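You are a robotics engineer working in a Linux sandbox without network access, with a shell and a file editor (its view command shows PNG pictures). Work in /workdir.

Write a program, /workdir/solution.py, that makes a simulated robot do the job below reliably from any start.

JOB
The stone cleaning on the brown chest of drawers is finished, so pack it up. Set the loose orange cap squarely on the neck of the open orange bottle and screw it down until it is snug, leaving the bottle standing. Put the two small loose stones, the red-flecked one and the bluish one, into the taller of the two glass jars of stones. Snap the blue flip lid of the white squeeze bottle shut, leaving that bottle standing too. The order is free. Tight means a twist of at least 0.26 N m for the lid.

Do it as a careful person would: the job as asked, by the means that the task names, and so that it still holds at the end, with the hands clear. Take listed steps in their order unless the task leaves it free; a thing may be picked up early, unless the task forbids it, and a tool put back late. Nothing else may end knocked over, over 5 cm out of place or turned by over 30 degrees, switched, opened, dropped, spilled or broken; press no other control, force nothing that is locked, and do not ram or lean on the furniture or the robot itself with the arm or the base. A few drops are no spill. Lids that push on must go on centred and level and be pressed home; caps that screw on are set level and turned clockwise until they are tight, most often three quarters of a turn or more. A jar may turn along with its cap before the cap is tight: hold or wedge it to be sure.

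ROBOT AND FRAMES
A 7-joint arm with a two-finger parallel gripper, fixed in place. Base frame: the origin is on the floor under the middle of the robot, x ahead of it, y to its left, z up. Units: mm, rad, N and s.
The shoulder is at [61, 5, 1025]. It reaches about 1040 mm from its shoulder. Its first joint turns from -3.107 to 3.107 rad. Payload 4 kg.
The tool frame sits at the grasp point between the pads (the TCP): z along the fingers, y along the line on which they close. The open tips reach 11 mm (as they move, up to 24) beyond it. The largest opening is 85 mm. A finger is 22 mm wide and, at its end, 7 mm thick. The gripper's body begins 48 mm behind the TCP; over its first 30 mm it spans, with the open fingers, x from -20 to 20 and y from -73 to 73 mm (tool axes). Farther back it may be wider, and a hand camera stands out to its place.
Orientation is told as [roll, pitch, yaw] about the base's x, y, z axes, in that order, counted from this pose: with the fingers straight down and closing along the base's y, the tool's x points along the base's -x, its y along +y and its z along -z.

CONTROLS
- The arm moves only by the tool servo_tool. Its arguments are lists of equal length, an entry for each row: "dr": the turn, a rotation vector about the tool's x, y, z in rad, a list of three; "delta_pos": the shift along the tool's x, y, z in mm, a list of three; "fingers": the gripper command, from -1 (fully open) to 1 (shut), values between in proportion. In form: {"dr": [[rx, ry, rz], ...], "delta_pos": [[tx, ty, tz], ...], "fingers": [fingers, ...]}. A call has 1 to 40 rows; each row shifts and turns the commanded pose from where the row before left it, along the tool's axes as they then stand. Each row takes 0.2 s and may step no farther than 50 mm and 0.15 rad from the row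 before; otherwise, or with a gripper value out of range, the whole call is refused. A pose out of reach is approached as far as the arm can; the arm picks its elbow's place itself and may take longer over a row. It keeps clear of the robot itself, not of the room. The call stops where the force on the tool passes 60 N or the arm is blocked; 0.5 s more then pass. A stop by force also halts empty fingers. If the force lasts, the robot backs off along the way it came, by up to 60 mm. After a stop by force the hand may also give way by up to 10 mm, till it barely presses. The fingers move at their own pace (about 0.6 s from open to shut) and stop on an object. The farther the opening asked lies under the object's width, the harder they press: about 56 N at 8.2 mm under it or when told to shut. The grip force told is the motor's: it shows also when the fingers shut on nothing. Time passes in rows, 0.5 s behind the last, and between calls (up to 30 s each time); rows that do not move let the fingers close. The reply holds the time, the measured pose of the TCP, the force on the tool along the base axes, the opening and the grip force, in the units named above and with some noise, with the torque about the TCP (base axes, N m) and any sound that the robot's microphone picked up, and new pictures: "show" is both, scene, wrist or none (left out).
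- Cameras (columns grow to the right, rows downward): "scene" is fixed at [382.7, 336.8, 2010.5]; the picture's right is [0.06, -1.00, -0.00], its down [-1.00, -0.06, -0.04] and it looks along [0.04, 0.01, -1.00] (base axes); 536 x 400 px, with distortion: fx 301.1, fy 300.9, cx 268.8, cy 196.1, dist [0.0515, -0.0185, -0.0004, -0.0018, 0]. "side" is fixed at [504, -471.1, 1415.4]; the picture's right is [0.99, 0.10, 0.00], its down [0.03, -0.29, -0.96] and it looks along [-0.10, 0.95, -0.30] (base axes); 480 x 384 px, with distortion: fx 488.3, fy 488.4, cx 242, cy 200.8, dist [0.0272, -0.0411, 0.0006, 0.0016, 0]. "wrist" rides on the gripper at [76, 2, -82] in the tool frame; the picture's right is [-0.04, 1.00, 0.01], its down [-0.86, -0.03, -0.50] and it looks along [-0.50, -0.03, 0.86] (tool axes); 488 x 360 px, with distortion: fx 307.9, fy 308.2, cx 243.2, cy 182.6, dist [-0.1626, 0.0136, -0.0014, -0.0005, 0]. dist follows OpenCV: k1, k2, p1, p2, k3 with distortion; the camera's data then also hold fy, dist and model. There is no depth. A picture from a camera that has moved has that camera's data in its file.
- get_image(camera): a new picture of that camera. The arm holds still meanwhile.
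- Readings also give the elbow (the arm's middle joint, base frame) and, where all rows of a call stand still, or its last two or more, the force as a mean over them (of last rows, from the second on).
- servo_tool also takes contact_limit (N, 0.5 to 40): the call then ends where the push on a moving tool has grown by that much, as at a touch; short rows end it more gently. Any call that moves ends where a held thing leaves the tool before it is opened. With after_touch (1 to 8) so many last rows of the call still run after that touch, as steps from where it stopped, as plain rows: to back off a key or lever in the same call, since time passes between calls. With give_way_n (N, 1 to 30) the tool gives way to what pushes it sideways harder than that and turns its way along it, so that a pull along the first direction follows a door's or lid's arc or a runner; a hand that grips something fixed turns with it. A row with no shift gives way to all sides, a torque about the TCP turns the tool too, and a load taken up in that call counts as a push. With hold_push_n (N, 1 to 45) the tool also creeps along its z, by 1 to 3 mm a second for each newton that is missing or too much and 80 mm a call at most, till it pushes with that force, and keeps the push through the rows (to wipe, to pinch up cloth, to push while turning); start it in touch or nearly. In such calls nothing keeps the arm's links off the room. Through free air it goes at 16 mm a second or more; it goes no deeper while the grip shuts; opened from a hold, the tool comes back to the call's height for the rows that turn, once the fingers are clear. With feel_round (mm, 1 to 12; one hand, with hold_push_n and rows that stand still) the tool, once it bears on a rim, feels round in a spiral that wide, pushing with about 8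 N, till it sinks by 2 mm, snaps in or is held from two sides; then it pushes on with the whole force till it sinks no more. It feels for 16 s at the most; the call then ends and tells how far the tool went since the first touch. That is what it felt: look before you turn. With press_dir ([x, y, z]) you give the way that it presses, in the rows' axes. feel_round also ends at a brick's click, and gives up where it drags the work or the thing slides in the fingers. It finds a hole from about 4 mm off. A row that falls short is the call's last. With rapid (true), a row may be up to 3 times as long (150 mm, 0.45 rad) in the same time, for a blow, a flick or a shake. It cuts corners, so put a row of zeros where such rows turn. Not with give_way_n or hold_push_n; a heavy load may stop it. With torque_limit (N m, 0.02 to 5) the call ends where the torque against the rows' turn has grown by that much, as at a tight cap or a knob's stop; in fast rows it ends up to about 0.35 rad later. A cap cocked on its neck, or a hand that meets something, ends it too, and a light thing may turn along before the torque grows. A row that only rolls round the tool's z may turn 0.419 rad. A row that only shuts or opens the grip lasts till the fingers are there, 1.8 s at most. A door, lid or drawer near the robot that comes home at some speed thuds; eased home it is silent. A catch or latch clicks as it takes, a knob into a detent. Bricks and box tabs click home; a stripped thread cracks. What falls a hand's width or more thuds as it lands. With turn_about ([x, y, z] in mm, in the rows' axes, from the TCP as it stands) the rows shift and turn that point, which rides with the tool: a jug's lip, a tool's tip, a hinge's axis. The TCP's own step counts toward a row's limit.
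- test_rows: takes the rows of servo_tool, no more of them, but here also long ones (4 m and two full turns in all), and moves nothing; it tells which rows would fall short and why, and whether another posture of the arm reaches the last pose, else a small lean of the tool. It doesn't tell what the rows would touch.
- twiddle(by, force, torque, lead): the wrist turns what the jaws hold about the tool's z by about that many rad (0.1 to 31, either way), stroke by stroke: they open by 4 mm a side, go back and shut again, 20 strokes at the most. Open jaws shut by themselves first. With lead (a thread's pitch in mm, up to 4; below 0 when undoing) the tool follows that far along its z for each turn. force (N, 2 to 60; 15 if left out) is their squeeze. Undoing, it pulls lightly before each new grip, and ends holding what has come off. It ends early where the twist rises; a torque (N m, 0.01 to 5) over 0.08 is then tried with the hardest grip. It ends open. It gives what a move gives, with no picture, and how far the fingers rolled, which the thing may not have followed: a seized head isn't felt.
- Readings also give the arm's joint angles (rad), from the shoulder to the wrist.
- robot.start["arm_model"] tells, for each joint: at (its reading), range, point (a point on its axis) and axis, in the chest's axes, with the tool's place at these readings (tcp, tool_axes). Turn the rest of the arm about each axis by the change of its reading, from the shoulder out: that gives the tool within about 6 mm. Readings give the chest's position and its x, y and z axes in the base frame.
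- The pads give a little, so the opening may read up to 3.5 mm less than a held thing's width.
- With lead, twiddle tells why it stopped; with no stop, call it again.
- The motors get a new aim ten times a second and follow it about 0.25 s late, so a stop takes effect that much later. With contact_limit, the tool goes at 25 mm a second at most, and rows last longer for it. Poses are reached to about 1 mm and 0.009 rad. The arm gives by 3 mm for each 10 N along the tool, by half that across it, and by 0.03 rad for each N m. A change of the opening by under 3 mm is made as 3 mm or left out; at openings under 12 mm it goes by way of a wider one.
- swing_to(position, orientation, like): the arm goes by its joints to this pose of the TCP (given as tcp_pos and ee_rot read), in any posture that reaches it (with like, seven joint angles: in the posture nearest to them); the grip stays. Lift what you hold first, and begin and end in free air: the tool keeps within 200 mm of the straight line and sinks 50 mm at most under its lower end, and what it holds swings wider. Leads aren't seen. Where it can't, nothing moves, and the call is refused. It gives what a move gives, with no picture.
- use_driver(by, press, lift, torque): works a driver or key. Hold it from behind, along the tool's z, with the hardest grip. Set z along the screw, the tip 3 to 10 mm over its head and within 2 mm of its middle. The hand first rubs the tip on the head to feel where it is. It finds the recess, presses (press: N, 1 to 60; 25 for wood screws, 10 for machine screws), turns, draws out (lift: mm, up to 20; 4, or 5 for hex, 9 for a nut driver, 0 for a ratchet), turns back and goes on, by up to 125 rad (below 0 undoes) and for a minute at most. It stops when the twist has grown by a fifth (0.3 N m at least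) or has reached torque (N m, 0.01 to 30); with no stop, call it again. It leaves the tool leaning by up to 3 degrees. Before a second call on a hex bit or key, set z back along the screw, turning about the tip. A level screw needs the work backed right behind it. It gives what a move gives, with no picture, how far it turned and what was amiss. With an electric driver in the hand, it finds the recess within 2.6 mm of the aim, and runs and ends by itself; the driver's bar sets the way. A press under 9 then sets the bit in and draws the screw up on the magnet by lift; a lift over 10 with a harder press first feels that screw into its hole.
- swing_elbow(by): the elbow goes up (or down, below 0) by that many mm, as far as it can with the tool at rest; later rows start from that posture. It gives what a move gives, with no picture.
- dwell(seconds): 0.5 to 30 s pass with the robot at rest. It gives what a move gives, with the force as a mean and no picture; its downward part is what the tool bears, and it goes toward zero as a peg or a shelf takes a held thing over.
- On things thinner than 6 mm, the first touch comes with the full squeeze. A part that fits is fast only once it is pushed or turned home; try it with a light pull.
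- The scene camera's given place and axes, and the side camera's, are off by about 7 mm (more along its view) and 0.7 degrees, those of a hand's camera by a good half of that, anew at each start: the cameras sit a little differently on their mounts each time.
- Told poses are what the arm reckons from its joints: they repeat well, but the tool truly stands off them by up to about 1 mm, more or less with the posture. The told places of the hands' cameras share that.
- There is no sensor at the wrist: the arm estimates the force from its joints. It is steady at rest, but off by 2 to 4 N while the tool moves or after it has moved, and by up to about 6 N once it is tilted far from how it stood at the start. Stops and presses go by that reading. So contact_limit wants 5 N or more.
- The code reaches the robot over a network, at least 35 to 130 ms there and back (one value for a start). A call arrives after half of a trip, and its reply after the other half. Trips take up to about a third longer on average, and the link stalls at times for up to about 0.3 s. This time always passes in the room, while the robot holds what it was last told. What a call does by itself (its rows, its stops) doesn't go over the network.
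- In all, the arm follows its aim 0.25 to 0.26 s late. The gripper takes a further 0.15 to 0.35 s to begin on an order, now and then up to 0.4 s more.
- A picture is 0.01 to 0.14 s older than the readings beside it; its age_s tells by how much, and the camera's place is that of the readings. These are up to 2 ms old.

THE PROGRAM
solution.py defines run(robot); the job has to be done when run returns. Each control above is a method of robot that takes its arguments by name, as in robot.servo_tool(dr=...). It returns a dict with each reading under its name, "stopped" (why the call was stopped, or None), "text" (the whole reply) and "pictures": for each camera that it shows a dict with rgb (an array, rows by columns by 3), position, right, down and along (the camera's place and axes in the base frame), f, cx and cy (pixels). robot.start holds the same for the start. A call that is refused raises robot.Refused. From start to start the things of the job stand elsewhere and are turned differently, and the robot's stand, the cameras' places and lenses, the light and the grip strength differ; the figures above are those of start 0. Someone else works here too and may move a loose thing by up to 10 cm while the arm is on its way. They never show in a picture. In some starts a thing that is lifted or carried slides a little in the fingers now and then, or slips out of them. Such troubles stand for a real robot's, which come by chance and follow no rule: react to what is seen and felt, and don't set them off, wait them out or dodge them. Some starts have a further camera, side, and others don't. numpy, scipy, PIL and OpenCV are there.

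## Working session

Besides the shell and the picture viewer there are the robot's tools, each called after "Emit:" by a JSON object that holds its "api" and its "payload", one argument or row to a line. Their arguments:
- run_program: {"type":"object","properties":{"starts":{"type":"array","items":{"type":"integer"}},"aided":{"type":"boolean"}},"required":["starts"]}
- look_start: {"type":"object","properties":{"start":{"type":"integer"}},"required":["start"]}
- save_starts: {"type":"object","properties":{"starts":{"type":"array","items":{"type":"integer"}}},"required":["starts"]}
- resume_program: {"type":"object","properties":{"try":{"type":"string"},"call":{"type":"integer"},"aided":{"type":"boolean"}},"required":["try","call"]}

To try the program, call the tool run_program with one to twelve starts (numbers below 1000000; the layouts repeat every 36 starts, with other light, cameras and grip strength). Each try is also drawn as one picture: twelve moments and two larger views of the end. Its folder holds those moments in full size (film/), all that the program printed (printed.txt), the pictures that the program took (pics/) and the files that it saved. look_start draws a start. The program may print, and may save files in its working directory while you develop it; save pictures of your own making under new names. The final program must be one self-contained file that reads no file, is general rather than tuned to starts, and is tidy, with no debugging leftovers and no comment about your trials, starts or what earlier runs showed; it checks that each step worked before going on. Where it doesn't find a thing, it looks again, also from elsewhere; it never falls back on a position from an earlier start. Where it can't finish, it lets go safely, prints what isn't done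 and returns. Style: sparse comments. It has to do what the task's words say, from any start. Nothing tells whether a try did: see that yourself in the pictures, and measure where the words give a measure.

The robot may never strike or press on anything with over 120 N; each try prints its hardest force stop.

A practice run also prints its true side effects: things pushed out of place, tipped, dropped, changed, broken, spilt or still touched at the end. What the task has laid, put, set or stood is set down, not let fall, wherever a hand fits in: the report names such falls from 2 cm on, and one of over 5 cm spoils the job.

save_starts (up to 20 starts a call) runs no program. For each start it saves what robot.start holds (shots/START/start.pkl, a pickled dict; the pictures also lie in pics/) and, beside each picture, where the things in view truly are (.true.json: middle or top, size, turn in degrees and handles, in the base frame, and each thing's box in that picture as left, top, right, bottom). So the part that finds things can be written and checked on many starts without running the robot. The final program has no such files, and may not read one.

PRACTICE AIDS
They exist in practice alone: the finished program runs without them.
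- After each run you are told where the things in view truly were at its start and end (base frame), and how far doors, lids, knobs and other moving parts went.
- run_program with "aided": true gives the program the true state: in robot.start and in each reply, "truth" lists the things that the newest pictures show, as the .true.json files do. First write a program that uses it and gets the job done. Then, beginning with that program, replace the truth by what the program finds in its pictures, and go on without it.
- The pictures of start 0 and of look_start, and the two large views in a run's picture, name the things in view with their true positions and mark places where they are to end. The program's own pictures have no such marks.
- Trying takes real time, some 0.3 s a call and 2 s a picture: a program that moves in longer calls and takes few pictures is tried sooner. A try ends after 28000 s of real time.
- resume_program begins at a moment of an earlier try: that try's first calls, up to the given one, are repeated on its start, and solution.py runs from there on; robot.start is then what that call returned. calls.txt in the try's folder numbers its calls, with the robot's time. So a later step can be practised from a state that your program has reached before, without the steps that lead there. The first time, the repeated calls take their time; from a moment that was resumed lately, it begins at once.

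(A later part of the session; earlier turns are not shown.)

```bash
cd /workdir && cat src/60_job.py
```

```text
# ---------------------------------------------------------------- the job

def worth(clearance):
    """What a clearance counts for in choosing a way: much while it is small."""
    return np.where(clearance > -1.5, 22 * np.tanh(clearance / 13), -np.inf)


def turned(pose, centre, angle):
    """This pose turned anticlockwise about the upright through `centre`."""
    turn = rot(UP * angle)
    return centre + turn @ (pose[0] - centre), turn @ pose[1]


def moved(poses, offset):
    return [(position + offset, axes) for position, axes in poses]


def foot_in_hand(axes, width, gap, slide=0.0):
    """Where, in the tool frame, a thing's foot lies when the tips that pinch it clear the top by `gap`."""
    up = axes[..., 2, :]
    x = np.clip(slide - 15 * up[..., 0], -7, 7)
    height = gap + x * up[..., 0] + 11 * np.abs(up[..., 0]) + (width / 2 + 10) * np.abs(up[..., 1])
    return np.stack([x, 0 * x, 0 * x + tip_reach(width)], -1) - up * np.asarray(height)[..., None]


def cap_width(mouth):
    return 2 * mouth[3] + 6.5


def flap_push(lid, axes):
    """For shut fingers held so: the TCP's way that folds the flap down, and its leverage at the start."""
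    radius, out = lid[3], heading(lid[4])
    pin, hinge = np.cross(UP, out), lid[:3] + out * 1.05 * radius

    def touch(angle, spot):
        """Where the TCP stands to touch the flap's rim, or its face (None), and which way it pushes."""
        length, face = -rot(pin * angle) @ out, rot(pin * angle) @ UP
        point, push, overhang = hinge + radius * (0.4 * face + 1.85 * length), -face, 0.0
        if spot is not None:
            spoke = length * np.cos(spot) + pin * np.sin(spot)
            point, overhang = hinge + radius * (0.4 * face + 1.05 * length + spoke), 12.0
            push = unit(np.cross(axes[:, 2], np.cross(face, spoke)))
            push *= -np.sign(push @ (spoke + 0.01 * face))
        corner = np.clip(push @ axes * 4, -1, 1) * [11, 7.5, 0] + UP * (tip_reach(0) - overhang)
        return point - axes @ corner, push, push @ np.cross(point - hinge, pin)

    spot = max(np.linspace(-1.0, 1.0, 11), key=lambda s: touch(lid[5], s)[2])
    stops = [touch(angle, spot if axes[:, 2] @ rot(pin * angle) @ UP > 0.05 else None)
             for angle in np.linspace(max(lid[5], 0.35), 0.15, 12)]
    start, push, leverage = stops[0]
    return [start - 11 * push] + [stop[0] for stop in stops], leverage


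class Load(collections.namedtuple("Load", "foot pitch way opening")):
    """A thing in the hand: its foot in the tool frame, and how the hand came down to it."""

    @property
    def outline(self):
        ring = heading(around(16)) * (self.opening / 2 - 6)
        return self.foot + np.vstack([ring - UP, ring + 27 * UP]) @ self.way[0][1]


class Screwer:
    """Turns a cap that sits on its neck, with a new grip at either end of the hand's free stroke."""

    LEAD, THREAD = 0.64, 4.7  # mm for each rad; rad until it is down

    def __init__(self, arm, seat, foot, stroke, ground, total):
        """`seat` is the cap's foot before any turn, `total` how far it has been turned already."""
        self.arm, self.foot, self.stroke, self.ground, self.total = arm, foot, stroke, ground, total
        self.axis, self.axes, self.opening = seat.copy(), arm.aim[1], arm.opening
        self.used = 0.0
        self.hardest = 50.0
        self.biases = []

    def cap(self):
        return self.arm.position + self.arm.axes @ self.foot

    def wind(self, angle, shift=0.0, rate=0.14, **options):
        """Turn the hand clockwise about the cap while it shifts."""
        position, axes = self.arm.aim
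        centre = position + axes @ self.foot
        parts = np.linspace(0, 1, int(abs(angle) / rate) + 2)[1:]
        self.arm.move([turned((position + shift * part, axes), centre + shift * part, -angle * part)
                       for part in parts], **options)
        angle -= wrap(rotvec(self.arm.aim[1] @ axes.T)[2] + angle)
        self.used += angle
        return angle

    def ease(self, angle=0.0, rise=1.0):
        """Take the pressure off, and bring the cap back over the place where it was seated."""
        position, axes = self.arm.aim
        self.wind(angle, at_height(self.axis - axes @ self.foot, self.arm.position[2] + rise) - position, step=8)

    def crept(self):
        """How far the hand has slid down the cap."""
        return self.axis[2] - self.LEAD * np.clip(self.total, 0, self.THREAD) - self.cap()[2]

    def grip(self):
        self.arm.grip(0, rest=2)
        if not self.arm.holding:
            raise Trouble("the fingers lost the cap")

    def make_room(self, angle):
        """Grip anew if the stroke has no room for this turn, or the grip has slid or tilted."""
        arm = self.arm
        sound = arm.holding and -7 < self.crept() < 2 and norm(arm.aim[1][2] - self.axes[2]) < 0.05
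        if not (sound and -0.01 < self.used + angle < self.stroke):
            self.ease()
            arm.grip(self.opening)
            arm.aim = arm.pose
            axes = rot(-UP * self.used) @ self.axes
            arm.move([(at_height(self.axis, self.cap()[2] + self.crept() + 3) - axes @ self.foot, axes)])
            self.wind(self.stroke * (angle < 0) - self.used)
            self.grip()

    def twist(self, angle, push):
        self.make_room(angle)
        self.arm.bear_down(push, 2)
        angle = self.wind(angle, -self.LEAD * angle * UP)
        self.total += angle
        return angle

    def turn_bottle_back(self, angle):
        """Off the chest by a hair, the bottle follows without the cap coming undone."""
        count = int(angle / (self.stroke - 0.05)) + 1
        for _ in range(count):
            self.make_room(-angle / count)
            self.ease(rise=9)
            self.wind(-angle / count, rate=0.07)
            self.arm.shift(-9 * UP, step=2)

    def side_push(self):
        """The bottle's resistance to tipping, as a level force on the cap."""
        foot = at_height(self.cap(), self.ground)
        return np.cross(self.arm.moment_about(foot), UP) * 1000 / norm(self.cap() - foot)

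    def centre_push(self):
        """Give way sideways until the push goes through the middle of the bottle's foot, or it rolls on its rim."""
        for _ in range(7):
            side = self.side_push() - np.mean(self.biases, 0)
            if norm(side) < 1.5 or not self.firm():
                break
            self.arm.shift(unit(side) * min(0.4 * norm(side), 2.5), step=3)

    def firm(self):
        return self.crept() < 3 and not self.arm.stopped

    def wrench(self):
        """One stroke with the bottle pressed hard onto the chest; the twist that it took, or None if the pads slid."""
        arm, twist = self.arm, None
        self.make_room(0.62)
        self.biases.append(self.side_push())
        arm.bear_down(self.hardest, 2.5)
        dev_twist(self, 0, 1)
        self.centre_push()
        dev_twist(self, 0, 1)
        idle, pushed = arm.moment_about(self.cap())[2], arm.force[2]
        if self.firm():
            self.wind(0.3, rate=0.11)
        dev_twist(self, 0, 1)
        if self.firm():
            twist = arm.moment_about(self.cap())[2] - idle
            if arm.force[2] < self.hardest - 12:
                self.centre_push()
                self.wind(0.12, arm.thrust(self.hardest))
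                pushed = self.hardest
                dev_twist(self, 0, 1)
        if twist is None or self.crept() > 3:
            self.hardest = max(26, 0.85 * (self.hardest if arm.stopped else pushed), 0.95 * arm.force[2])
        dev_twist(self, twist, 0)
        self.ease(0.1)
        return twist

    def release(self):
        """Keep turning clockwise while the fingers open, so that they cannot drag the cap back."""
        self.wind(0.1, rate=0.015, opening=self.opening)


class Job(Looker):
    def __init__(self, robot):
        super().__init__(robot)
        self.scene = self.hinge = self.bottle = self.screwer = None
        self.capped = False
        self.done = []
        self.doubted = {}
        self.way_out = []
        self.surveys = 0

    def survey(self, earlier=()):
        """Look the whole chest over, each time from other places."""
        self.room = Room(self.top, lambda points: ceiling(self.top, points))
        if not self.load:
            self.arm.grip(OPEN)
        views = self.overview((0, 60, -60)[self.surveys % 3])
        self.surveys += 1
        if earlier:
            self.calibrate(views)
            views += earlier
            self.top.rise_to(top_height(views, self.top))
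            self.top = exact_top(views, self.top, self.arm.shoulder)
        self.scene = Scene(views, self.top, self.capped)
        self.room = self.scene.room()
        dev_scene(self)

    def rising(self, pose, direction, straight, room, opening):
        """A way up into free air that is straight at first, then leans and dodges as needed; or None."""
        arm, body = self.arm, hand_points(opening)
        way = [(pose[0] + direction * d, pose[1]) for d in np.linspace(0, straight, 4)]
        if not all(arm.reaches(*p, cramped=True) for p in way):
            return None
        dodges = np.random.default_rng(0).uniform(-1, 1, (400, 6)) * np.linspace(0, 1, 400)[:, None]
        shifts, turns = dodges[:, :3] * [12, 12, 0], dodges[:, 3:] * 0.13
        efforts, turns = 0.2 * norm(shifts) + 25 * norm(turns), Rotation.from_rotvec(turns).as_matrix()
        while way[-1][0][2] < 1.35 * self.top.z + 40:
            positions, axes = way[-1][0] + shifts + UP * 20, turns @ way[-1][1]
            smooth = np.abs(arm.posture(positions, axes) - arm.posture(*way[-1])).max(1) < 0.6
            good = np.flatnonzero(arm.reaches(positions, axes, cramped=True) & smooth)
            if not len(good):
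                return None
            costs = efforts + 40 * np.sqrt(arm.strain(positions, axes))
            best = good[np.argmin(costs[good])]
            if room.clearance([(positions[best], axes[best])], body) < 22:
                best = good[np.argmax(2 * worth(room.gaps(positions[good], axes[good], body)) - costs[good])]
            way.append((positions[best], axes[best]))
        return way

    def withdraw(self):
        """Back up the way that the hand came down."""
        self.way_out = [pose for pose in self.way_out if pose[0][2] > self.arm.position[2] + 3]
        if not self.arm.move(self.way_out, step=20):
            raise Trouble("on its way up the hand " + (self.arm.stopped or "fell short"))
        self.way_out = []

    def approach(self, poses):
        if not self.arm.move(poses, step=20, contact_limit=9):
            raise Trouble("the hand " + (self.arm.stopped or "fell short"))

    def carry_to(self, way):
        """Bring the load to the upper end of this way."""
        self.travel(way[-1], step=25)
        self.way_out = way
        self.check_load()

    def check_load(self):
        if not self.arm.holding:
            raise Trouble("it slipped out of the fingers")

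    def doubt(self, name, place):
        """A thing seems to have moved: look anew, unless a new look has just put it in the same place."""
        earlier, self.doubted[name] = self.doubted.get(name), place.copy()
        if earlier is None or not near(place, earlier, 4):
            raise Trouble(f"the {name} is no longer where it was seen")

    def let_go(self, opening):
        self.arm.grip(opening, rest=3)
        self.arm.aim, self.load = self.arm.pose, None

    # ------------------------------------------------------------ picking up

    def plan_pick(self, room, place, width, opening, grasps, costs):
        """The best way down to a thing, and its clearance; grasps are rows of yaw, pitch, roll, slide and gap."""
        arm, body = self.arm, hand_points(opening)
        axes = tool_axes(*grasps[:, :3].T)
        feet = foot_in_hand(axes, width, grasps[:, 4], grasps[:, 3])
        positions = at_height(place, self.top.z) - np.einsum("nij,nj->ni", axes, feet)
        costs = costs + 0.3 * np.abs(arm.posture(positions, axes)[:, 6]) + 2 * ~arm.reaches(positions, axes, 0.15)
        costs += 25 * (arm.strain(positions, axes) + arm.strain(positions + 36 * UP, axes))
        costs *= (opening - width) / 18  # the narrower grasp is for where room counts most
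        good = np.flatnonzero(arm.reaches(positions, axes, 0.02, cramped=True))
        hopes = worth(room.gaps(positions[good], axes[good], body)) - costs[good]
        best, load, clearance = -np.inf, None, -np.inf
        for hope, i in sorted(zip(hopes, good), reverse=True)[:40]:
            for direction in (UP, -axes[i][:, 2]):
                way = hope > best + 0.5 and self.rising((positions[i], axes[i]), direction, 36, room, opening)
                free = room.clearance(way, body) if way else -np.inf
                if worth(free) - costs[i] > best:
                    best, load, clearance = worth(free) - costs[i], Load(feet[i], grasps[i, 1], way, opening), free
        print("# plan", opening, load and load.pitch, clearance)
        return load, clearance

    def look_at(self, name):
        """Two close pictures of a small thing, and its rough place."""
        if name not in self.scene.small:
            raise Trouble("it was not found")
        place = self.scene.small[name]
        views = self.tour([(place + self.top.along * side + UP * 0.5 * self.top.z, place, 0) for side in (-70, 40)])
        self.scene.views += views
        return views, place

    def pick(self, name, place, width, grasps, costs, locate):
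        """Take a thing up; `locate` tells its exact place from a last picture."""
        arm, scene = self.arm, self.scene
        dev_err(name, place)
        for spare, give, need in ((18, 0, 9), (9, 0, 1.5), (9, 1, 1.5), (9, 2, 1.5), (9, 3, -1.5)):
            load, clearance = self.plan_pick(scene.room(name, give), place, width, width + spare, grasps, costs)
            if clearance > need:
                break
        else:
            raise Trouble("the hand has no room at it")
        print("# give", give)
        arm.grip(load.opening)
        self.travel(load.way[-1])
        way = self.way_out = load.way
        self.approach(way[:2:-1])
        try:
            offset = locate([self.snap()], place) - place
        except Trouble:
            offset = None
        print("# offset", offset)
        if offset is None or norm(offset) > 5:
            self.doubt(name, place)
            offset = 0.0
        dev_err(name, place + offset)
        arm.aim = arm.pose
        way[:4] = moved(way[:4], offset)
        if not arm.move(way[2::-1], step=6, contact_limit=7) and norm(arm.position - way[0][0]) > 5:
            raise Trouble("the hand did not get down to it")
        arm.grip(width + 5)
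        if name != CAP:  # a stone is safe only with the tips right down on the top
            arm.shift(-7 * UP, step=1.5, contact_limit=5)
            print("# touch", arm.position[2] - way[0][0][2], bool(arm.stopped))
        arm.grip(0, rest=2)
        print("# width", arm.width)
< truncated lines 325-444 >
...oints(60)) > 5:
                print("# turns", pitch, stroke)
                return Load(foot, pitch, way, round(width) + 15), stroke
        raise Trouble("the hand has no room at the bottle")

    def pick_cap(self, room, mouth):
        """Take the cap with a lean of the tool that also brings it onto the bottle."""
        width, height = cap_width(mouth), 1.45 * mouth[3]
        pitches = [pitch for pitch in CAP_PITCHES
                   if self.plan_seat(room, mouth, pitch, foot_in_hand(tool_axes(0, pitch), width, 6))]
        grasps = combinations(around(144), pitches, [0], [0], [6])
        if not len(grasps):
            raise Trouble("the hand has no room at the bottle")

        def locate(pictures, place):
            guess = [*place[:2], self.top.z + height - 1, width / 2]
            ring, score = fit_ring(pictures, more_orange, guess, [9, 9, 0, 2], depth=height - 2)
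            print("# cap", ring - guess, score)
            if score < 0.45:
                raise Trouble("it is not where it was seen")
            if pictures is not views and near(ring, place, 5):
                ring, _ = fit_ring(views + 2 * pictures, more_orange, guess, [5, 5, 6, 2], depth=height - 2)
            return at_height(ring, self.top.z)

        views, place = self.look_at(CAP)
        self.pick(CAP, locate(views, place), width, grasps, 22 * np.abs(grasps[:, 1]), locate)

    def sees_mouth(self, mouth):
        """From just above, look past the held cap whether the mouth is at this place."""
        arm, hover = self.arm, self.arm.aim
        rim = mouth[:3] + heading(around(20)) * mouth[3]
        for aside in (0, 20, 40, 60):
            arrived = arm.move(moved([hover], -aside * unit(hover[1][:, 0] * [1, 1, 0])), step=20, contact_limit=9)
            view = self.snap()
            if not arrived or view.sees(rim).mean() > 0.7:
                break
        ring, score = fit_ring([view], hollow, mouth, [8, 8, 0, 0])
        print("# mouth close", aside, (ring - mouth)[:2], score)
        arm.aim = arm.pose
        arm.move([hover], step=20, contact_limit=9)
        return score > 0.35 and norm(ring - mouth) < 3.5

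    def seat_cap(self, mouth, axes):
        """Dab the cap down ever farther from the aim until it goes over the neck."""
        arm, on_rim = self.arm, [(mouth[:3] + 15 * UP - axes @ self.load.foot, axes)]

        def dab(offset):
            arm.move(moved(on_rim, at_height(offset, 7)), step=5, contact_limit=9)
            arm.move(moved(on_rim, at_height(offset, -40)), step=2, contact_limit=6)
            self.check_load()
            if not arm.stopped:
                raise Trouble("the cap missed the neck")
            return max(on_rim[0][0][2] - arm.position[2], 0)

        rim = dab(6 * axes[:, 1])  # off the middle it lands on the rim, lower if it has slid along the fingers
        print("# first", rim)
        for i in range(50):
            slid = axes[:, 2] / axes[2, 2] * rim * (rim > 2)
            arm.shift((4 + rim) * UP)
            arm.settle()
            depth = dab(rot(UP * bearing(axes[:, 0])) @ (heading(2.4 * i) * np.sqrt(i) * [0.58, 0.44, 0]) - slid)
            if depth > rim + 11:
                print("# seat", i, rim, depth)
                return
            rim = depth
        raise Trouble("the cap did not go over the neck")

    def bottle_yaw(self, screwer, level, yaws):
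        """Look how the bottle is turned; a hand that leans far has to let go and draw back, or the cap hides it."""
        arm, load, steps = self.arm, self.load, np.arange(-9, 10, 1.5)
        if load.pitch < BLIND_PITCH:
            slips = np.outer(steps[3:-3], heading(bearing(arm.axes[:, 0])))
            return fit_bottle([self.snap()], self.top, at_height(screwer.cap(), level), yaws, slips)[0]
        screwer.ease()
        screwer.release()
        self.load, low = None, arm.aim
        arm.shift(-80 * low[1][:, 2])
        yaw, shift = fit_bottle([self.snap()], self.top, at_height(screwer.axis, level), yaws,
                                combinations(steps, steps, [0]))
        screwer.axis += shift
        arm.aim = arm.pose
        self.approach(moved([low], shift))
        screwer.grip()
        self.load = load
        return yaw

    def tighten(self, screwer, mouth, yaw, turn):
        """Run the cap down until the bottle turns along, then wrench it; the twist reached, or None."""
        def bottle_turn(guess):
            dev_lag(guess)
            return yaw - self.bottle_yaw(screwer, mouth[2], yaw - guess + np.arange(-0.7, 0.7, 0.02))

        twists = []
        while turn < (0.26 if screwer.total > screwer.THREAD else 0.5):
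            if screwer.total > 2 * screwer.THREAD or screwer.twist(0.3, 10) < 0.05:
                return None
            turn = bottle_turn(turn)
        screwer.total -= turn
        for _ in range(18):
            if turn > -0.2:
                screwer.turn_bottle_back(turn + 0.4)
                turn = bottle_turn(-0.4)
            before, twist = turn, screwer.wrench()
            turn = bottle_turn(before + 0.2)
            if twist is not None and turn > before + 0.25:
                twists.append(twist)
            elif twist is not None:
                twists.clear()
                screwer.total += 0.4 - (turn - before)
            if len(twists) >= 3 and max(twists[1:]) > 1.4 * TIGHT or len(twists) >= 7:
                break
        self.scene.mouth[:2], self.scene.yaw = screwer.cap()[:2], yaw - turn
        print("# lags", *LAGS, round(np.degrees(turn)), screwer.total)
        return max(twists) if twists and screwer.total > 0.6 * screwer.THREAD else None

    def comes_off(self, screwer, mouth):
        """Undo a cap that did not get tight and lift it; if the bottle comes along, set it down again."""
        for _ in range(int(min(screwer.total, screwer.THREAD) / 0.3) + 3):
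            screwer.twist(-0.3, 25)
        low, place = self.arm.pose, np.r_[screwer.cap()[:2], mouth[2:]]
        screwer.ease(rise=32)
        if self.sees_mouth(place):
            return True
        self.arm.move([low], step=3)
        return False

    def set_cap(self, mouth):
        room = self.scene.room(BOTTLE)
        self.pick_cap(room, mouth)
        load = self.load
        poses = sorted(self.plan_seat(room, mouth, load.pitch, load.foot),
                       key=lambda pose: -np.sum(pose[1] * load.way[0][1]) + abs(self.arm.posture(*pose)[6]))
        way = next(filter(None, (self.rising(pose, UP, 36, room, load.opening) for pose in poses)), None)
        if not way:
            raise Trouble("the hand has no room at the bottle")
        self.carry_to(way)
        self.approach(way[:2:-1])
        if not self.sees_mouth(mouth):
            self.doubt(BOTTLE, mouth)
        self.seat_cap(mouth, way[0][1])
        self.let_go(self.arm.width + 15)
        self.capped, self.screwer = True, None
        self.withdraw()
        dev_bottle(self)

    def screw_down(self, mouth, yaw, turn):
        """Tighten the seated cap; the bottle, now turned by `turn` from this yaw, is turned back to it."""
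        arm, room = self.arm, self.scene.room(BOTTLE)
        load, stroke = self.plan_turns(room, mouth)
        arm.grip(load.opening)
        self.travel(load.way[-1])
        self.way_out = load.way
        self.approach(load.way[:2:-1])
        arm.settle()
        self.approach(load.way[:1])
        screwer = self.screwer = Screwer(arm, mouth[:3] - 2 * UP, load.foot, stroke, self.top.z,
                                         self.screwer.total if self.screwer else 0.0)
        try:
            screwer.grip()
            self.load = load
            twist = self.tighten(screwer, mouth, yaw, turn)
            if not twist and self.comes_off(screwer, mouth):
                self.capped = False
                raise Trouble("the cap did not take the thread")
        finally:
            self.way_out = self.rising(arm.pose, UP, 36, room, load.opening) or moved([arm.pose], 36 * UP)
            if self.capped:
                screwer.release()
                self.let_go(load.opening)
        self.withdraw()
        dev_bottle(self)
        if not twist or twist < TIGHT:
            raise Trouble("the cap is on, but may not be tight")

    def cap_bottle(self):
        if self.scene.mouth is None:
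            raise Trouble("the orange bottle was not found")
        views = self.circle(self.scene.mouth[:3], 200)
        if self.capped:
            (mouth, yaw), steps = self.bottle, np.arange(-12, 13, 1.5)
            mouth[:2] = self.scene.mouth[:2]
            now, shift = fit_bottle(views, self.top, mouth, yaw + np.arange(-1.5, 1.5, 0.04),
                                    combinations(steps, steps, [0]))
            mouth[:3] += shift
            dev_err(BOTTLE, mouth)
        else:
            self.calibrate(views)
            mouth, score = fit_ring(views, hollow, self.scene.mouth, [5, 5, 12, 2])
            print("# mouth", score); dev_err(BOTTLE, mouth)
            if score < 0.45:
                raise Trouble("the bottle's open mouth was not found")
            now = yaw = fit_bottle(views, self.top, mouth, np.arange(-0.2, 3.4, 0.02))[0]
            self.bottle = mouth, yaw
            self.set_cap(mouth)
        self.screw_down(mouth, yaw, yaw - now)

    # ------------------------------------------------------------ the flip lid

    def plan_flap(self, lid):
        arm, room, body = self.arm, self.scene.room(LID), hand_points(0)
        plans = []
        for lean, side, yaw in itertools.product(np.arange(0, 1.25, 0.15), around(16), around(12)):
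            axes = rot(heading(side) * lean) @ tool_axes(yaw + lid[4])
            if (lean == 0 and side) or not arm.reaches(lid[:3] + UP * 15 - 24 * axes[:, 2], axes):
                continue
            places, leverage = flap_push(lid, axes)
            if arm.reaches(np.array(places), axes, 0.02).all():
                merit = min(leverage, 18) - 10 * lean - abs(arm.posture(places[0], axes)[6]) - abs(np.sin(2 * yaw))
                plans.append((merit, [(place, axes) for place in places]))
        for need in (14, 5):
            for _, path in sorted(plans, key=lambda plan: -plan[0]):
                if room.clearance(path, body) >= need:
                    ways = [self.rising(pose, -pose[1][:, 2], 40, room, 0) for pose in (path[0], path[-1])]
                    if all(ways) and room.clearance(ways[0] + ways[1], body) >= need:
                        print("# flap", path[0][1][2, 2], need)
                        return path, *ways
        raise Trouble("the hand has no room at the flip lid")

    def measure_lid(self):
        if self.scene.lid is None:
            raise Trouble("the blue lid was not found")
        views = self.circle(self.scene.lid, 230)
        guesses = np.array([[*place, 19, 0, 1.4] for place in self.scene.lid + 5 * UP + 26 * heading(around(5))])
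        lid, _ = fit_lid(views, guesses, [20, 20, 16, 3, np.pi, 1.3])
        lid, score = fit_lid(views, lid[None], [5, 5, 14, 2, 0.3, 0.3])
        if lid[5] < 0.6 and self.hinge is not None:  # a flap that is down hides which side its hinge is on
            lid[4] = self.hinge
        print("# lid", lid, score)
        if score < 0.45:
            raise Trouble("the blue lid is not where it was seen")
        return lid

    def shut_lid(self):
        arm, lid = self.arm, self.measure_lid()
        path, way_in, way_out = self.plan_flap(lid)
        self.travel(way_in[-1])
        seen, score = fit_lid([self.snap()], lid[None], [10, 10, 0, 0, 0, 0])
        print("# lid close", (seen - lid)[:2], score)
        if score < 0.2 or norm(seen - lid) > 5:
            self.doubt(LID, lid)
        arm.grip(0)
        self.way_out = way_in
        self.approach(way_in[::-1])
        self.hinge, arm.heard = lid[4], ""
        arm.move(path, step=3, contact_limit=9)
        if norm(arm.position - path[-1][0]) > 8:
            raise Trouble("the flap did not fold down")
        self.way_out = way_out
        arm.shift(-16 * UP, step=1.5, contact_limit=6)
        rest = arm.pose
        if "click" not in arm.heard:
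            arm.bear_down(52, 8)
        print("# press", arm.position - rest[0], arm.aim[0] - rest[0], arm.force, arm.heard)
        if "click" not in arm.heard and 24 < arm.force[2] < 48:
            arm.shift(arm.thrust(52))
            print("# thrust", arm.position - rest[0], arm.force, arm.heard, arm.stopped)
        arm.move([rest], step=8)
        self.withdraw()
        dev_lid(self)
        if "click" not in arm.heard:
            raise Trouble("the lid did not click")

    # ------------------------------------------------------------ the whole job

    def recover(self):
        """After a trouble, bring the hand into free air and set down what it holds."""
        arm = self.arm
        for _ in range(4):
            try:
                arm.settle()
                if not arm.holding:
                    self.load = None
                if not self.way_out and self.room.clearance([arm.pose], hand_points(round(arm.width))) < 20:
                    self.way_out = self.rising(arm.pose, UP, 5, self.room, round(arm.width)) or []
                self.withdraw()
                if self.load:
                    self.survey()
                    self.put_down()
                return
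            except (Trouble, self.robot.Refused) as trouble:
                print("while backing off:", trouble)
        if self.load:
            above = arm.aim
            arm.shift((self.top.z - arm.position[2]) * UP, step=5, contact_limit=5)
            self.let_go(self.load.opening)
            arm.move([above], contact_limit=9)
        raise Trouble("the hand does not get free")

    def attempt(self, name, step):
        """Try a step a few times, looking anew after each failure; the hand ends empty."""
        for _ in range(3):
            try:
                if self.scene is None:
                    self.survey()
                self.arm.grip(OPEN)
                step()
                self.done.append(name)
                return
            except (Trouble, self.robot.Refused) as trouble:
                print(f"{name}: {trouble}")
                self.recover()
                self.scene = None

    def work(self):
        self.survey(self.get_ready())
        steps = {CAP: self.cap_bottle, RED_STONE: lambda: self.pack_stone(RED_STONE),
                 BLUE_STONE: lambda: self.pack_stone(BLUE_STONE), LID: self.shut_lid}
        for limits, name in itertools.product((Arm.EASY, Arm.CRAMPED), steps):
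            self.arm.limits = limits
            TAG[0] = name
            if name not in self.done:
                self.attempt(name, steps[name])


def run(robot):
    job = Job(robot)
    try:
        job.work()
    except (Trouble, robot.Refused) as trouble:
        print("gave up:", trouble)
    for name in (CAP, RED_STONE, BLUE_STONE, LID):
        print(f"{name}: {'done' if name in job.done else 'NOT done'}")
```

```bash
cd /workdir && sed -n 320,450p src/60_job.py
```

```text
        if name != CAP:  # a stone is safe only with the tips right down on the top
            arm.shift(-7 * UP, step=1.5, contact_limit=5)
            print("# touch", arm.position[2] - way[0][0][2], bool(arm.stopped))
        arm.grip(0, rest=2)
        print("# width", arm.width)
        if not 0.5 * width < arm.width < width + 8:
            arm.grip(load.opening)
            raise Trouble("the fingers missed it")
        self.load = load
        del scene.small[name]
        self.withdraw()
        self.check_load()

    def put_down(self):
        """Set the load on a free spot of the top, near where it was taken from."""
        arm, load = self.arm, self.load
        position, axes = load.way[0]
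        places = self.top.grid(15.0, -45).reshape(-1, 3) - axes @ load.foot
        all_axes, body = np.broadcast_to(axes, (len(places), 3, 3)), hand_points(load.opening)
        gaps = self.room.gaps(places, all_axes, np.vstack([body, load.outline]))
        merits = worth(gaps) - 0.02 * norm(places - position)
        ways = (self.rising((places[i], axes), UP, 36, self.room, load.opening) for i in np.argsort(-merits)[:200])
        way = next((way for way in ways if way and self.room.clearance(way, body) > 8), load.way)
        self.carry_to(way)
        self.approach(way[:0:-1])
        arm.move(moved(way[:1], -3 * UP), step=2, contact_limit=5)
        self.let_go(load.opening)
        self.withdraw()

    # ------------------------------------------------------------ the stones

    def plan_drop(self, jar, foot):
        """The most upright way down into the jar."""
        room, body = self.scene.room(JAR), hand_points(40)
        rim = at_height(jar, self.top.z + JAR_HEIGHTS[0] * jar[3])
        plans = []
        for pitch, yaw in itertools.product(np.arange(-3, 7) * 0.1, around(24)):
            axes = tool_axes(yaw, pitch)
            low = rim - UP * 50 - axes @ foot, axes
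            if self.arm.reaches(*low, 0.03) and self.arm.reaches(low[0] - 75 * axes[:, 2], axes):
                merit = worth(room.clearance([low], body)) - 20 * abs(pitch) - 0.7 * abs(self.arm.posture(*low)[6])
                plans.append((merit, low))
        for _, low in sorted(plans, key=lambda plan: -plan[0]):
            way = self.rising(low, -low[1][:, 2], 75, room, 40)
            if way and room.clearance(way, body) > 4:
                print("# drop", low[1][2, 2], room.clearance(way, body))
                return way
        raise Trouble("the hand has no room at the jar")

    def pick_stone(self, name):
        """Take a stone, across its narrow side if there is room, for there it cannot twist out."""
        views, place = self.look_at(name)
        patch, score = fit_stone(views, self.top, place)
        print("# stone", score)
        if score < 0.55:
            raise Trouble("it is not where it was seen")
        grasps = combinations(around(72), np.arange(-8, 13) * 0.08, np.arange(-3, 4) * 0.05, [-4, 0, 4], [3])
        grasps[:, 4] -= 12 * np.abs(grasps[:, 2])
        spans = np.ptp(patch @ heading(around(72) + np.pi / 2).T, axis=0)
        costs = np.abs(grasps) @ [0, 12, 28, 0.6, 0] + 0.8 * np.interp(grasps[:, 0], around(72), spans - spans.min())

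        def locate(pictures, place):
            seen, score = fit_stone(pictures, self.top, place)
            if not shows_speckle(pictures[0], place) or score > 0.82 and not near(seen.mean(0), place, 9):
                raise Trouble("it is not where it was seen")
            return place

        self.pick(name, patch.mean(0), round(0.039 * self.top.z), grasps, costs, locate)

    def pack_stone(self, name):
        arm = self.arm
        if len(self.scene.jars) < 2:
            raise Trouble("the two jars were not found")
        self.pick_stone(name)
        jar = self.scene.jars[0]
        way = self.plan_drop(jar, self.load.foot)
        self.carry_to(way)
        if not shows_stack(self.snap(), self.top, jar):
            self.doubt(JAR, jar)
        self.approach(way[:0:-1])
        arm.move(moved(way[:1], 14 * way[0][1][:, 2]), step=2, contact_limit=5)
        print("# rim", arm.position[2] - way[0][0][2], arm.width)
        if not arm.stopped or arm.holding and arm.position[2] > way[0][0][2] + 20:
            raise Trouble("the hand did not feel the jar's rim at the expected depth")
        arm.shift(-2.5 * arm.axes[:, 2])
        self.let_go(arm.width + 6)
        self.withdraw()
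        arm.grip(0)
        if arm.holding:
            raise Trouble("it stayed between the fingers")
        dev_jar(self, name)

    # ------------------------------------------------------------ the cap

    def free_arcs(self, room, mouth, pitch, foot, detour):
        """Poses that hold the cap on the neck, clockwise round it, and how far the hand can go on from each.

        Each leaves room for a detour, given towards the camera's side and up."""
        arm, body, yaws = self.arm, hand_points(60), -around(48)
        poses = [(mouth[:3] - 2 * UP - axes @ foot, axes) for axes in tool_axes(yaws, pitch)]
        good = []
        for yaw, (position, axes) in zip(yaws, poses):
            stops = position + [0 * UP, 36 * UP, detour[0] * heading(yaw) + detour[1] * UP]
            good.append(bool(arm.reaches(position, axes, 0.03) and arm.reaches(stops, axes).all()
                             and room.clearance([(stop, axes) for stop in stops], body) >= 12))
        runs = np.array([(good[i:] + good[:i] + [False]).index(False) for i in range(48)])
        return poses, (runs - 1) * 2 * np.pi / 48

    def plan_seat(self, room, mouth, pitch, foot):
        """The poses from which the cap can be set on the neck."""
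        poses, arcs = self.free_arcs(room, mouth, pitch, foot, (-np.interp(pitch, [0, 0.6], [20, 60]), 36))
        return [pose for pose, arc in zip(poses, np.roll(arcs, 1)) if arc > 0.2]

    def plan_turns(self, room, mouth):
        """An upright grip on the seated cap, at the start of a long free stroke; and that stroke."""
        width, plans = cap_width(mouth), []
        for pitch in CAP_PITCHES:
            foot = foot_in_hand(tool_axes(0, pitch), width, 6)
            back = 60 * np.array([-np.sin(pitch), np.cos(pitch)]) * (pitch > BLIND_PITCH)
            poses, arcs = self.free_arcs(room, mouth, pitch, foot, back)
            if arcs.max() > 0.7:
                plans.append((22 * abs(pitch) + 4 / arcs.max(), pitch, foot, poses[arcs.argmax()], arcs.max()))
        for _, pitch, foot, pose, stroke in sorted(plans, key=lambda plan: plan[0]):
            way = self.rising(pose, UP, 36, room, round(width) + 15)
            if way and room.clearance(way, hand_points(60)) > 5:
                print("# turns", pitch, stroke)
                return Load(foot, pitch, way, round(width) + 15), stroke
        raise Trouble("the hand has no room at the bottle")

    def pick_cap(self, room, mouth):
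        """Take the cap with a lean of the tool that also brings it onto the bottle."""
```

```bash
cd /workdir && cat src/20_arm.py src/45_scene.py src/50_move.py src/x_log.py
```

```text
# ---------------------------------------------------------------- the arm

class Arm:
    """Readings, the commanded pose, and a simple elbow-up model of the joints."""

    EASY = np.array([[-2.2, 0.05, -1, 0.3, -2.0, 0.3, -3.0], [1.5, 2.0, 1, 2.47, 2.0, 1.97, 3.0]])
    CRAMPED = np.array([[-2.2, -0.12, -1, 0.3, -2.0, 0.06, -3.0], [1.58, 2.0, 1, 2.515, 2.0, 1.97, 3.0]])

    def __init__(self, robot):
        self.robot = robot
        model = robot.start["arm_model"]
        points = np.array(model["point"])
        self.shoulder = at_height(points[0], points[1][2]) + robot.start["chest position"]
        self.upper, self.fore = norm(points[3] - points[1]), norm(points[5] - points[3])
        self.hand = norm(np.array(model["tcp"]) - points[5])
        self.heard, self.limits = "", self.EASY
        self.read(robot.start)
        self.aim = self.pose
        self.opening = min(self.width, OPEN)
        camera = View(robot.start["pictures"]["wrist"])
        self.camera_at = (camera.eye - self.position) @ self.axes
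        self.camera_axes = self.axes.T @ camera.axes

    def read(self, reply):
        self.reply = reply
        self.position = np.array(reply["tcp_pos"], float)
        self.axes = Rotation.from_euler("xyz", reply["ee_rot"]).as_matrix() @ DOWN
        self.pose = self.position, self.axes
        self.force = np.array(reply.get("mean force", reply["ft_force"]), float)
        self.moment = np.array(reply["moment"], float)
        self.width = float(reply["grip_width"])
        self.holding = self.width > 8 and reply["gripper_force"] > 5
        self.joints = np.array(reply["joint angles"], float)
        self.stopped = reply["stopped"]
        self.fell_short = "out of reach" in reply["text"]
        self.heard += str(reply.get("heard") or "")

    def moment_about(self, point):
        return self.moment + np.cross(self.position - point, self.force) / 1000

    def posture(self, position, axes):
        """The joint angles for one pose or many."""
        wrist = position - self.hand * axes[..., 2] - self.shoulder
        a, b = self.upper, self.fore
        span = np.clip(norm(wrist), a - b + 1, a + b - 0.01)
        elbow = np.pi - np.arccos((a * a + b * b - span * span) / (2 * a * b))
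        lift = np.arccos(unit(wrist)[..., 2]) - np.arccos((a * a + span * span - b * b) / (2 * a * span))
        out, slope = heading(bearing(wrist)), np.asarray(lift + elbow)[..., None]
        fore, side = out * np.sin(slope) + UP * np.cos(slope), np.cross(UP, out)
        m = np.stack([np.cross(side, fore), side, fore], -2) @ axes
        return np.stack([bearing(wrist), lift, 0 * lift, elbow, -np.arctan2(m[..., 1, 2], m[..., 0, 2]),
                         np.arccos(np.clip(m[..., 2, 2], -1, 1)), np.arctan2(m[..., 2, 1], m[..., 2, 0])], -1)

    def pose_of(self, q):
        upper = rot(UP * q[0]) @ rot([0, q[1], 0])
        fore = upper @ rot([0, q[3], 0])
        axes = fore @ rot(-UP * q[4]) @ rot([0, q[5], 0]) @ rot(UP * (np.pi - q[6]))
        return self.shoulder + self.upper * upper[:, 2] + self.fore * fore[:, 2] + self.hand * axes[:, 2], axes

    def reaches(self, position, axes, spare=0.0, cramped=False):
        q, (low, high) = self.posture(position, axes), self.CRAMPED if cramped else self.limits
        return np.all((q > low + spare) & (q < high - spare), -1)

    def strain(self, position, axes):
        """How far the joints are out of their easy range."""
        q = self.posture(position, axes)
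        return norm(q - np.clip(q, *self.EASY))

    def eased(self, position, axes):
        """This pose, with the tool leant just as far as it takes to reach it; or None."""
        leans = np.outer(np.arange(0, 1.2, 0.03), [1, -1]).reshape(-1, 1)
        leant = Rotation.from_rotvec(leans * unit(np.cross(position - self.shoulder, UP))).as_matrix() @ axes
        good = np.flatnonzero(self.reaches(position, leant))
        return (position, leant[good[0]]) if len(good) else None

    def move(self, poses, step=40.0, turn=0.14, opening=None, rest=0, **options):
        """Go through these poses in straight legs; tell whether the last one was reached."""
        if opening is not None:
            self.opening = float(np.clip(opening, 0, OPEN))
        shifts, turns = [], []
        position, axes = self.aim
        for target, target_axes in poses:
            swing = rotvec(axes.T @ target_axes)
            count = int(np.ceil(max(norm(target - position) / step, norm(swing) / turn, 1e-6)))
            for i in range(count):
                shifts.append(((target - position) @ axes @ rot(swing * i / count) / count).tolist())
                turns.append((swing / count).tolist())
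            position, axes = target, target_axes
        shifts += [[0.0] * 3] * rest
        turns += [[0.0] * 3] * rest
        for i in range(0, len(shifts), 40):
            fingers = [1 - 2 * self.opening / OPEN] * len(shifts[i:i + 40])
            self.read(self.robot.servo_tool(dr=turns[i:i + 40], delta_pos=shifts[i:i + 40],
                                            fingers=fingers, **options))
            if self.stopped or self.fell_short:
                self.aim = self.pose
                return False
        self.aim = position, axes
        return True

    def shift(self, offset, **options):
        return self.move([(self.aim[0] + offset, self.aim[1])], **options)

    def grip(self, opening, rest=1):
        self.move([], opening=opening, rest=rest)

    def settle(self):
        """In free air: take the measured pose as the commanded one."""
        self.move([], rest=1)
        self.aim = self.pose

    def bear_down(self, force, sink=np.inf):
        """From a touch, push down with this force without drifting aside.

        It ends early at a click, where the hand has sunk by `sink`, or where the arm would count as blocked."""
        start, self.heard = self.position + 24 * self.axes[:, 2], ""
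        for _ in range(24):
            lack = min(force - self.force[2], 2 * (31 + self.aim[0][2] - self.position[2]))
            drift = self.position + 24 * self.axes[:, 2] - start
            if abs(lack) < 2 or drift[2] < -sink:
                break
            if not self.shift(-at_height(drift, np.clip(0.45 * lack, -9, 4)), step=3) or "click" in self.heard:
                break

    def thrust(self, force):
        """The shift that raises the present push to this force; a stretched arm gives too much to keep it up."""
        return (self.aim[0] - self.position) * (force / max(self.force[2], force / 2.1) - 1)

    def swing(self, position, axes):
        """Go by the joints into the elbow-up posture; tell whether the arm found a way."""
        try:
            self.read(self.robot.swing_to(position=position.tolist(), like=self.posture(position, axes).tolist(),
                                          orientation=Rotation.from_matrix(axes @ DOWN).as_euler("xyz").tolist()))
        except self.robot.Refused:
            return False
        self.aim = self.pose if self.stopped else (position, axes)
        return not self.stopped

    def camera_poses(self, eyes, target, yaws, nod):
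        """The tool's poses that have the camera at `eyes` see `target` by `nod` above the picture's middle."""
        along = unit(target - eyes)
        right = unit(np.cross(along, heading(yaws)))
        axes = np.stack([right, np.cross(along, right), along], -1) @ rot([-nod, 0, 0]) @ self.camera_axes.T
        return eyes - axes @ self.camera_at, axes


class Scene:
    """Where the things of the job are, and how high the rest may reach."""

    def __init__(self, views, top, capped=False):
        self.top, self.views = top, list(views)
        self.jars = find_jars(views, top)
        self.mouth = find_bottle(views, top, capped)
        self.lid = find_lid(views, top)
        self.urn = find_urn(views, top)
        self.small = find_small(views, top, self.jars)
        self.known = [(place, 25) for place in self.small.values()] + [(jar, jar[3] + 14) for jar in self.jars]
        if self.urn is not None:
            self.known.append((self.urn, self.urn[3] + 14))
        if self.mouth is not None:
            self.yaw, _ = fit_bottle(views, top, self.mouth, np.arange(-0.2, 3.4, 0.05))
            self.known += [(self.mouth[:3] + heading(self.yaw) * side, 50) for side in (-22, 22)]

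    def clutter(self, grid):
        """Heights of what has no model: pale and orange things reach as high as nearly all pictures show them."""
        views, top, inside = self.views, self.top, self.top.holds(grid, 10)
        taken = (share(views, "bare", grid, steepness) < 0.5) & inside
        for place, radius in self.known:
            taken &= ~near(grid, place, radius)
        taken = ndimage.binary_fill_holes(morph(taken, cv2.MORPH_OPEN, 3))
        taken |= morph(taken, cv2.MORPH_DILATE, 5) & ~inside
        brown = morph(taken & (share(views, "plush", grid + 30 * UP, steepness) < 0.3), cv2.MORPH_OPEN, 5)
        brown = morph(brown, cv2.MORPH_DILATE, 5)
        heights = np.where(brown, 0.205 * top.z, 36.0) * taken
        levels = np.arange(42.0, 0.42 * top.z, 6.0)
        if taken.any():
            points = grid[taken][:, None] + UP * levels[:, None]
            seen = np.maximum(share(views, "usable", points), 0.3)
            shown = np.maximum(share(views, "plush", points) * ~brown[taken][:, None], share(views, "orange", points))
            solid = (shown > 0.84 * seen) & (levels < ceiling(top, points))
            heights[taken] = np.maximum(heights[taken], (solid * (levels + 8)).max(1))
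        return cv2.morphologyEx(heights, cv2.MORPH_OPEN, disc(1))

    def heights(self, grid, without, give):
        """`give` shrinks, by so many cells, the things that may be brushed without harm."""
        def posts(rows):
            return np.max([heights] + [tall * near(grid, place, radius) for place, radius, tall in rows], 0)

        z, heights = self.top.z, self.clutter(grid)
        if self.urn is not None:
            heights = posts((self.urn, part * self.urn[3], tall * z)
                            for part, tall in ((1, 0.14), (0.8, 0.155), (0.52, 0.22), (0.2, 0.26)))
        if self.lid is not None:
            heights[near(grid, self.lid, 85) & (heights > 0.205 * z)] = 0.205 * z
        firm = [(place, 19, 24) for name, place in self.small.items() if name != without]
        firm += [(jar, jar[3], tall * jar[3]) for jar, tall in zip(self.jars, JAR_HEIGHTS)][without == JAR:]
        if self.lid is not None and without != LID:
            firm.append((self.lid, 45, self.lid[2] + 55 - z))
        if self.mouth is not None:
            tall = self.mouth[2] - z
            oval = np.abs((grid - self.mouth[:3]) @ rot(UP * self.yaw))[..., :2] / [0.215 * tall, 0.136 * tall]
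            heights = np.maximum(heights, 0.8 * tall * (np.sum(oval ** 2.5, -1) < 1))
            firm += [(self.mouth, 22, tall + 24), (self.mouth, 28, tall - 15)] * (without != BOTTLE)
        heights = cv2.erode(heights, disc(give))
        return posts(firm)

    def room(self, without=None, give=0):
        return Room(self.top, lambda grid: self.heights(grid, without, give))


# ---------------------------------------------------------------- moving and looking

class Looker:
    """Takes the hand about above the chest, and pictures with it."""

    def __init__(self, robot):
        self.robot = robot
        self.arm = Arm(robot)
        self.calibration = Calibration()
        self.top = self.room = self.load = None

    def route(self, poses, straight=0.0):
        """Poses along the way that the joints would take, or nearer to the straight line."""
        arm, path = self.arm, []
        for first, last in zip(poses, poses[1:]):
            a, b = arm.posture(*first), arm.posture(*last)
            count = int(np.abs((a - b) * [3, 3, 0, 2, 1, 1, 0.6]).max() / 0.2) + 2
            for t in np.linspace(0, 1, count + 1)[1:-1]:
                position, axes = arm.pose_of(a + (b - a) * t)
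                line = first[0] + (last[0] - first[0]) * t
                path.append(arm.eased(position + (line - position) * straight, axes) or (position, axes))
            path.append(last)
        return path

    def travel(self, pose, **options):
        """Go through free air to a pose; from among things, up first."""
        arm, body = self.arm, hand_points(round(self.arm.width))
        away = unit(at_height(arm.position - arm.shoulder, 0))
        climb = [arm.aim] + [arm.eased(arm.aim[0] + (UP + away * out) * up, arm.aim[1])
                             for out in (0, 0.5, -0.5, 1, -1) for up in range(20, 200, 20)]
        start = next((p for p in climb if p and self.room.clearance([p], body) > 15), arm.aim)
        need = np.clip(self.room.clearance([start, pose], body) - 5, 2, 25)
        lifts = [UP * up - self.top.back * out for up, out in ((0, 0), (40, 0), (80, 0), (60, 50), (130, 0),
                 (120, 100), (190, 0), (190, 150), (40, -60), (80, -100))]
        for least, lift, straight in itertools.product((need, min(need, 10)), lifts, (0.0, 1.0)):
            via = [arm.eased(position + lift, axes) for position, axes in (start, pose) if lift.any()]
            path = self.route([start] + [p for p in via if p] + [pose], straight)
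            if self.room.clearance(path, body) >= least:
                break
        else:
            raise Trouble("the hand has no free way")
        arrived = arm.move([start] + path, **options)
        if arm.stopped and "robot's body" not in arm.stopped:
            raise Trouble("the arm " + arm.stopped)
        if not arrived or abs(arm.joints[2]) > 0.3 and self.room.clearance([pose], body) > 24:
            if not arm.swing(*pose) and not arrived:
                raise Trouble("the arm fell short")

    def viewpoint(self, eye, target, spin):
        """The easy and free pose that comes nearest to seeing `target` from `eye`."""
        arm, body = self.arm, hand_points(round(self.arm.width))
        steps = np.arange(-10, 11) * (20 + 1.5 * np.abs(np.arange(-10, 11)))
        tries = combinations(steps, steps, [-80, -40, 0, 40, 90, 150], around(16))
        found = []
        for nod in (0.12, 0.3, -0.05):
            positions, axes = arm.camera_poses(eye + tries[:, :3], target, tries[:, 3], nod)
            q = arm.posture(positions, axes)
            good = (arm.reaches(positions, axes, 0.04) & (q[:, 1] > 0.22) & (np.abs(q[:, 0] + 0.15) < 1.5)
                    & (np.abs(q[:, 6]) < 2.2) & (axes[:, 2, 2] < -0.45))
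            cost = (norm(tries[:, :3] * [1, 1, 0.6]) / 25 + 0.5 * np.abs(q[:, 6] - spin)
                    + 0.4 * norm(q - arm.joints) + 6 * abs(nod - 0.12))
            found += zip(cost[good], positions[good], axes[good])
        for _, position, axes in sorted(found, key=lambda f: f[0]):
            if self.room.clearance([(position, axes)], body) > 29:
                return position, axes
        raise Trouble("no place to look from")

    def snap(self):
        """A picture of the hand camera from where it is."""
        self.arm.move([], rest=1, show="wrist")
        view = View(self.arm.reply["pictures"]["wrist"])
        view.correct(self.calibration.mount)
        view.mask_fingers(*self.arm.pose, self.arm.width)
        if self.load:
            view.usable &= ~view.cover(self.arm.position + self.load.outline @ self.arm.axes.T)
        classify(view, self.top)
        return view

    def tour(self, sights):
        """Pictures of (eye, target, wrist angle); those that can't be had are left out."""
        views = []
        for sight in sights:
            try:
                self.travel(self.viewpoint(*sight))
            except Trouble as trouble:
                print("#", trouble)
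                if self.arm.stopped:
                    raise
                continue
            views.append(self.snap())
        if len(views) < min(2, len(sights)):
            raise Trouble("too few pictures")
        return views

    def circle(self, point, height, radius=85):
        """Pictures of a point from four sides, the last from nearly above."""
        away = unit(at_height(point - self.arm.shoulder, 0))
        return self.tour([(point + (away * u + np.cross(UP, away) * w) * radius + UP * height, point, 0)
                          for u, w in ((-0.3, 1), (-1, 0), (-0.3, -1), (0.2, 0))])

    def calibrate(self, views):
        for view in views:
            self.calibration.add(view)
        self.calibration.solve()

    def get_ready(self):
        """Rise into the elbow-up posture and find the level of the chest's top."""
        arm = self.arm
        if arm.position[2] < 1250:
            arm.move([(at_height(arm.position, 1250), arm.axes)])
        scene = View(self.robot.start["pictures"]["scene"])
        top = self.top = rough_top(scene, arm.shoulder)
        self.room = Room(top, lambda points: ceiling(top, points) * 1.4)
        out = bearing(arm.position - arm.shoulder)
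        spin = np.clip(arm.posture(*arm.pose)[6], -2, 2)
        for turned, z, distance in itertools.product((1, 0.5, 0), (1260, 1235), (440, 400, 470)):
            if arm.swing(at_height(arm.shoulder + heading(out) * distance, z), tool_axes(out + spin * turned)):
                break
        middle = np.clip(top.local(arm.shoulder)[0], -200, 100)
        stops = (-160, -60, 1.6), (0, -140, 0.5), (0, 20, -0.5), (160, -60, -1.6)
        views = self.tour([(top.point([middle + along, back, 590]), top.point([0.5 * middle, 0, 0]),
                            turn * np.sign(spin)) for along, back, turn in stops])
        self.calibrate(views)
        z = top_height(views, top)
        self.top = Top(scene.on_level(scene.project(top.grid(10.0).reshape(-1, 3)), z), z, arm.shoulder)
        self.room = Room(self.top, lambda points: ceiling(self.top, points))
        return views

    def overview(self, shift=0.0):
        top = self.top
        stops = [(along, -0.9) for along in (0.65, 0.3, -0.05, -0.4, -0.75)]
        stops += [(along, 0.25) for along in (-0.95, -0.65, -0.35, -0.05, 0.25, 0.6)]
        return self.tour([(top.point([along * top.half[0] + shift, back * top.half[1], 0.6 * top.z]),
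                           top.point([0.85 * along * top.half[0], 0, 0]), 0) for along, back in stops])


import pickle, builtins
_f=open('out.txt','w')
def print(*a,**k):
    builtins.print(*a,file=_f,flush=True,**k)
    if str(a[0])[0] not in "#@" and not str(a[0]).endswith(": done"): builtins.print(str(a[0])[:90],*a[1:])
np.set_printoptions(precision=2,suppress=True,linewidth=200)
LOG=[]; TRUTH={}; TAG=['']
class Spy:
    def __init__(s,r):
        s._r=r; s.start=r.start; s.Refused=r.Refused; s._note('start',{},r.start)
    def _note(s,n,k,o):
        LOG.append((n,TAG[0],k,o))
        for t in o.get('truth') or []: TRUTH[t['name']]=t
    def __getattr__(s,n):
        def f(**k):
            o=getattr(s._r,n)(**k); s._note(n,k,o); return o
        return f
_run=run
def run(robot):
    try: _run(Spy(robot))
    except Exception:
        import traceback; print(traceback.format_exc()); builtins.print('EXCEPTION')
    finally: pickle.dump(LOG,open('log.pkl','wb'))
TN={RED_STONE:'jasper stone',BLUE_STONE:'sodalite stone',CAP:'lid',BOTTLE:'cleaner bottle',JAR:'tall jar',LID:'cream cleanser flip lid'}
def dev(f):
    def g(*a):
        if TRUTH:
            try: f(*a)
            except KeyError as e: print('dev?',e)
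    return g
def _c(n): return np.array(TRUTH[TN[n]]['centre'])
@dev
def dev_scene(j):
    s=j.scene
    print('@ z',j.top.z-TRUTH['tall jar']['foot_top_z'][0],j.top.half.round(),{n[:3]:int(norm((p[:3]-_c(n))[:2])) for n,p in [*s.small.items(),(BOTTLE,s.mouth),(LID,s.lid)]+[(JAR,p) for p in s.jars[:1]] if p is not None})
@dev
def dev_err(n,p): print('@ err',n[:8],p[:2]-_c(n)[:2])
@dev
def dev_held(j,n,foot):
    j.robot.get_image(camera='wrist'); t=TRUTH[TN[n]]
    print('@ held',(_c(n)-j.arm.position)@j.arm.axes-foot,t['tilt'],j.arm.width)
@dev
def dev_jar(j,n):
    a=_c(n); o=j.robot.get_image(camera='wrist'); t=TRUTH['tall jar']; rim=at_height(t['centre'],t['foot_top_z'][1]-.268*t['size'][2]); R=rot(UP*np.radians(t['yaw']+122))
    F=[f for f in o['truth'] if f['name']=='field stone' and norm((f['centre']-rim)[:2])<50]
    print('@ JAR k%.2f'%(t['size'][2]/225),((a-rim)@R).round(),'to',[((_c(k)-rim)@R).round() for k in (RED_STONE,BLUE_STONE) if k==n or k in j.done],'stack',[(*((f['centre']-rim)@R).round().astype(int).tolist()[:2],f['tilt']) for f in sorted(F,key=lambda f:-f['centre'][2])])
B0=[]
def dev_turn(j,total):
    B0.append(TRUTH['cleaner bottle']['yaw']); a=j.arm
    j.robot.get_image(camera='wrist'); b=TRUTH['cleaner bottle']; d=np.degrees(wrap(np.radians(B0[0]-b['yaw']))); m=-a.moment@a.axes[:,2]
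    print('%d:%d%s'%(np.degrees(total),m*100,'/%d'%d if abs(d)>.5 else ''),end=' ')
    return abs(d)>14 or m>.8
@dev
def dev_bottle(j):
    j.robot.get_image(camera='wrist'); b=TRUTH['cleaner bottle']; c=TRUTH['lid']
    print('@ bottle',b['centre'],b['yaw'],b['tilt'],'cap',c['centre'],c['yaw'],c['tilt'])
@dev
def dev_lid(j):
    j.robot.get_image(camera='wrist'); b=TRUTH['cream cleanser']
    print('@ lid',TRUTH[TN[LID]]['now'],b['centre'],b['yaw'],b['tilt'])
TW=[]
def dev_twist(s,twist,push):
    a=s.arm
    if push: TW.append('%d:%d(%d)'%(a.force[2],100*a.moment_about(s.cap())[2],norm(s.side_push()-np.mean(s.biases,0))))
    else: print('# tw',*TW,'=',twist,'crept %.1f'%s.crept(),'lag %d'%(rotvec(a.axes@a.aim[1].T)[2]*1000)); TW.clear()
LAGS=[]
def dev_lag(g): LAGS.append(round(np.degrees(g)))
```

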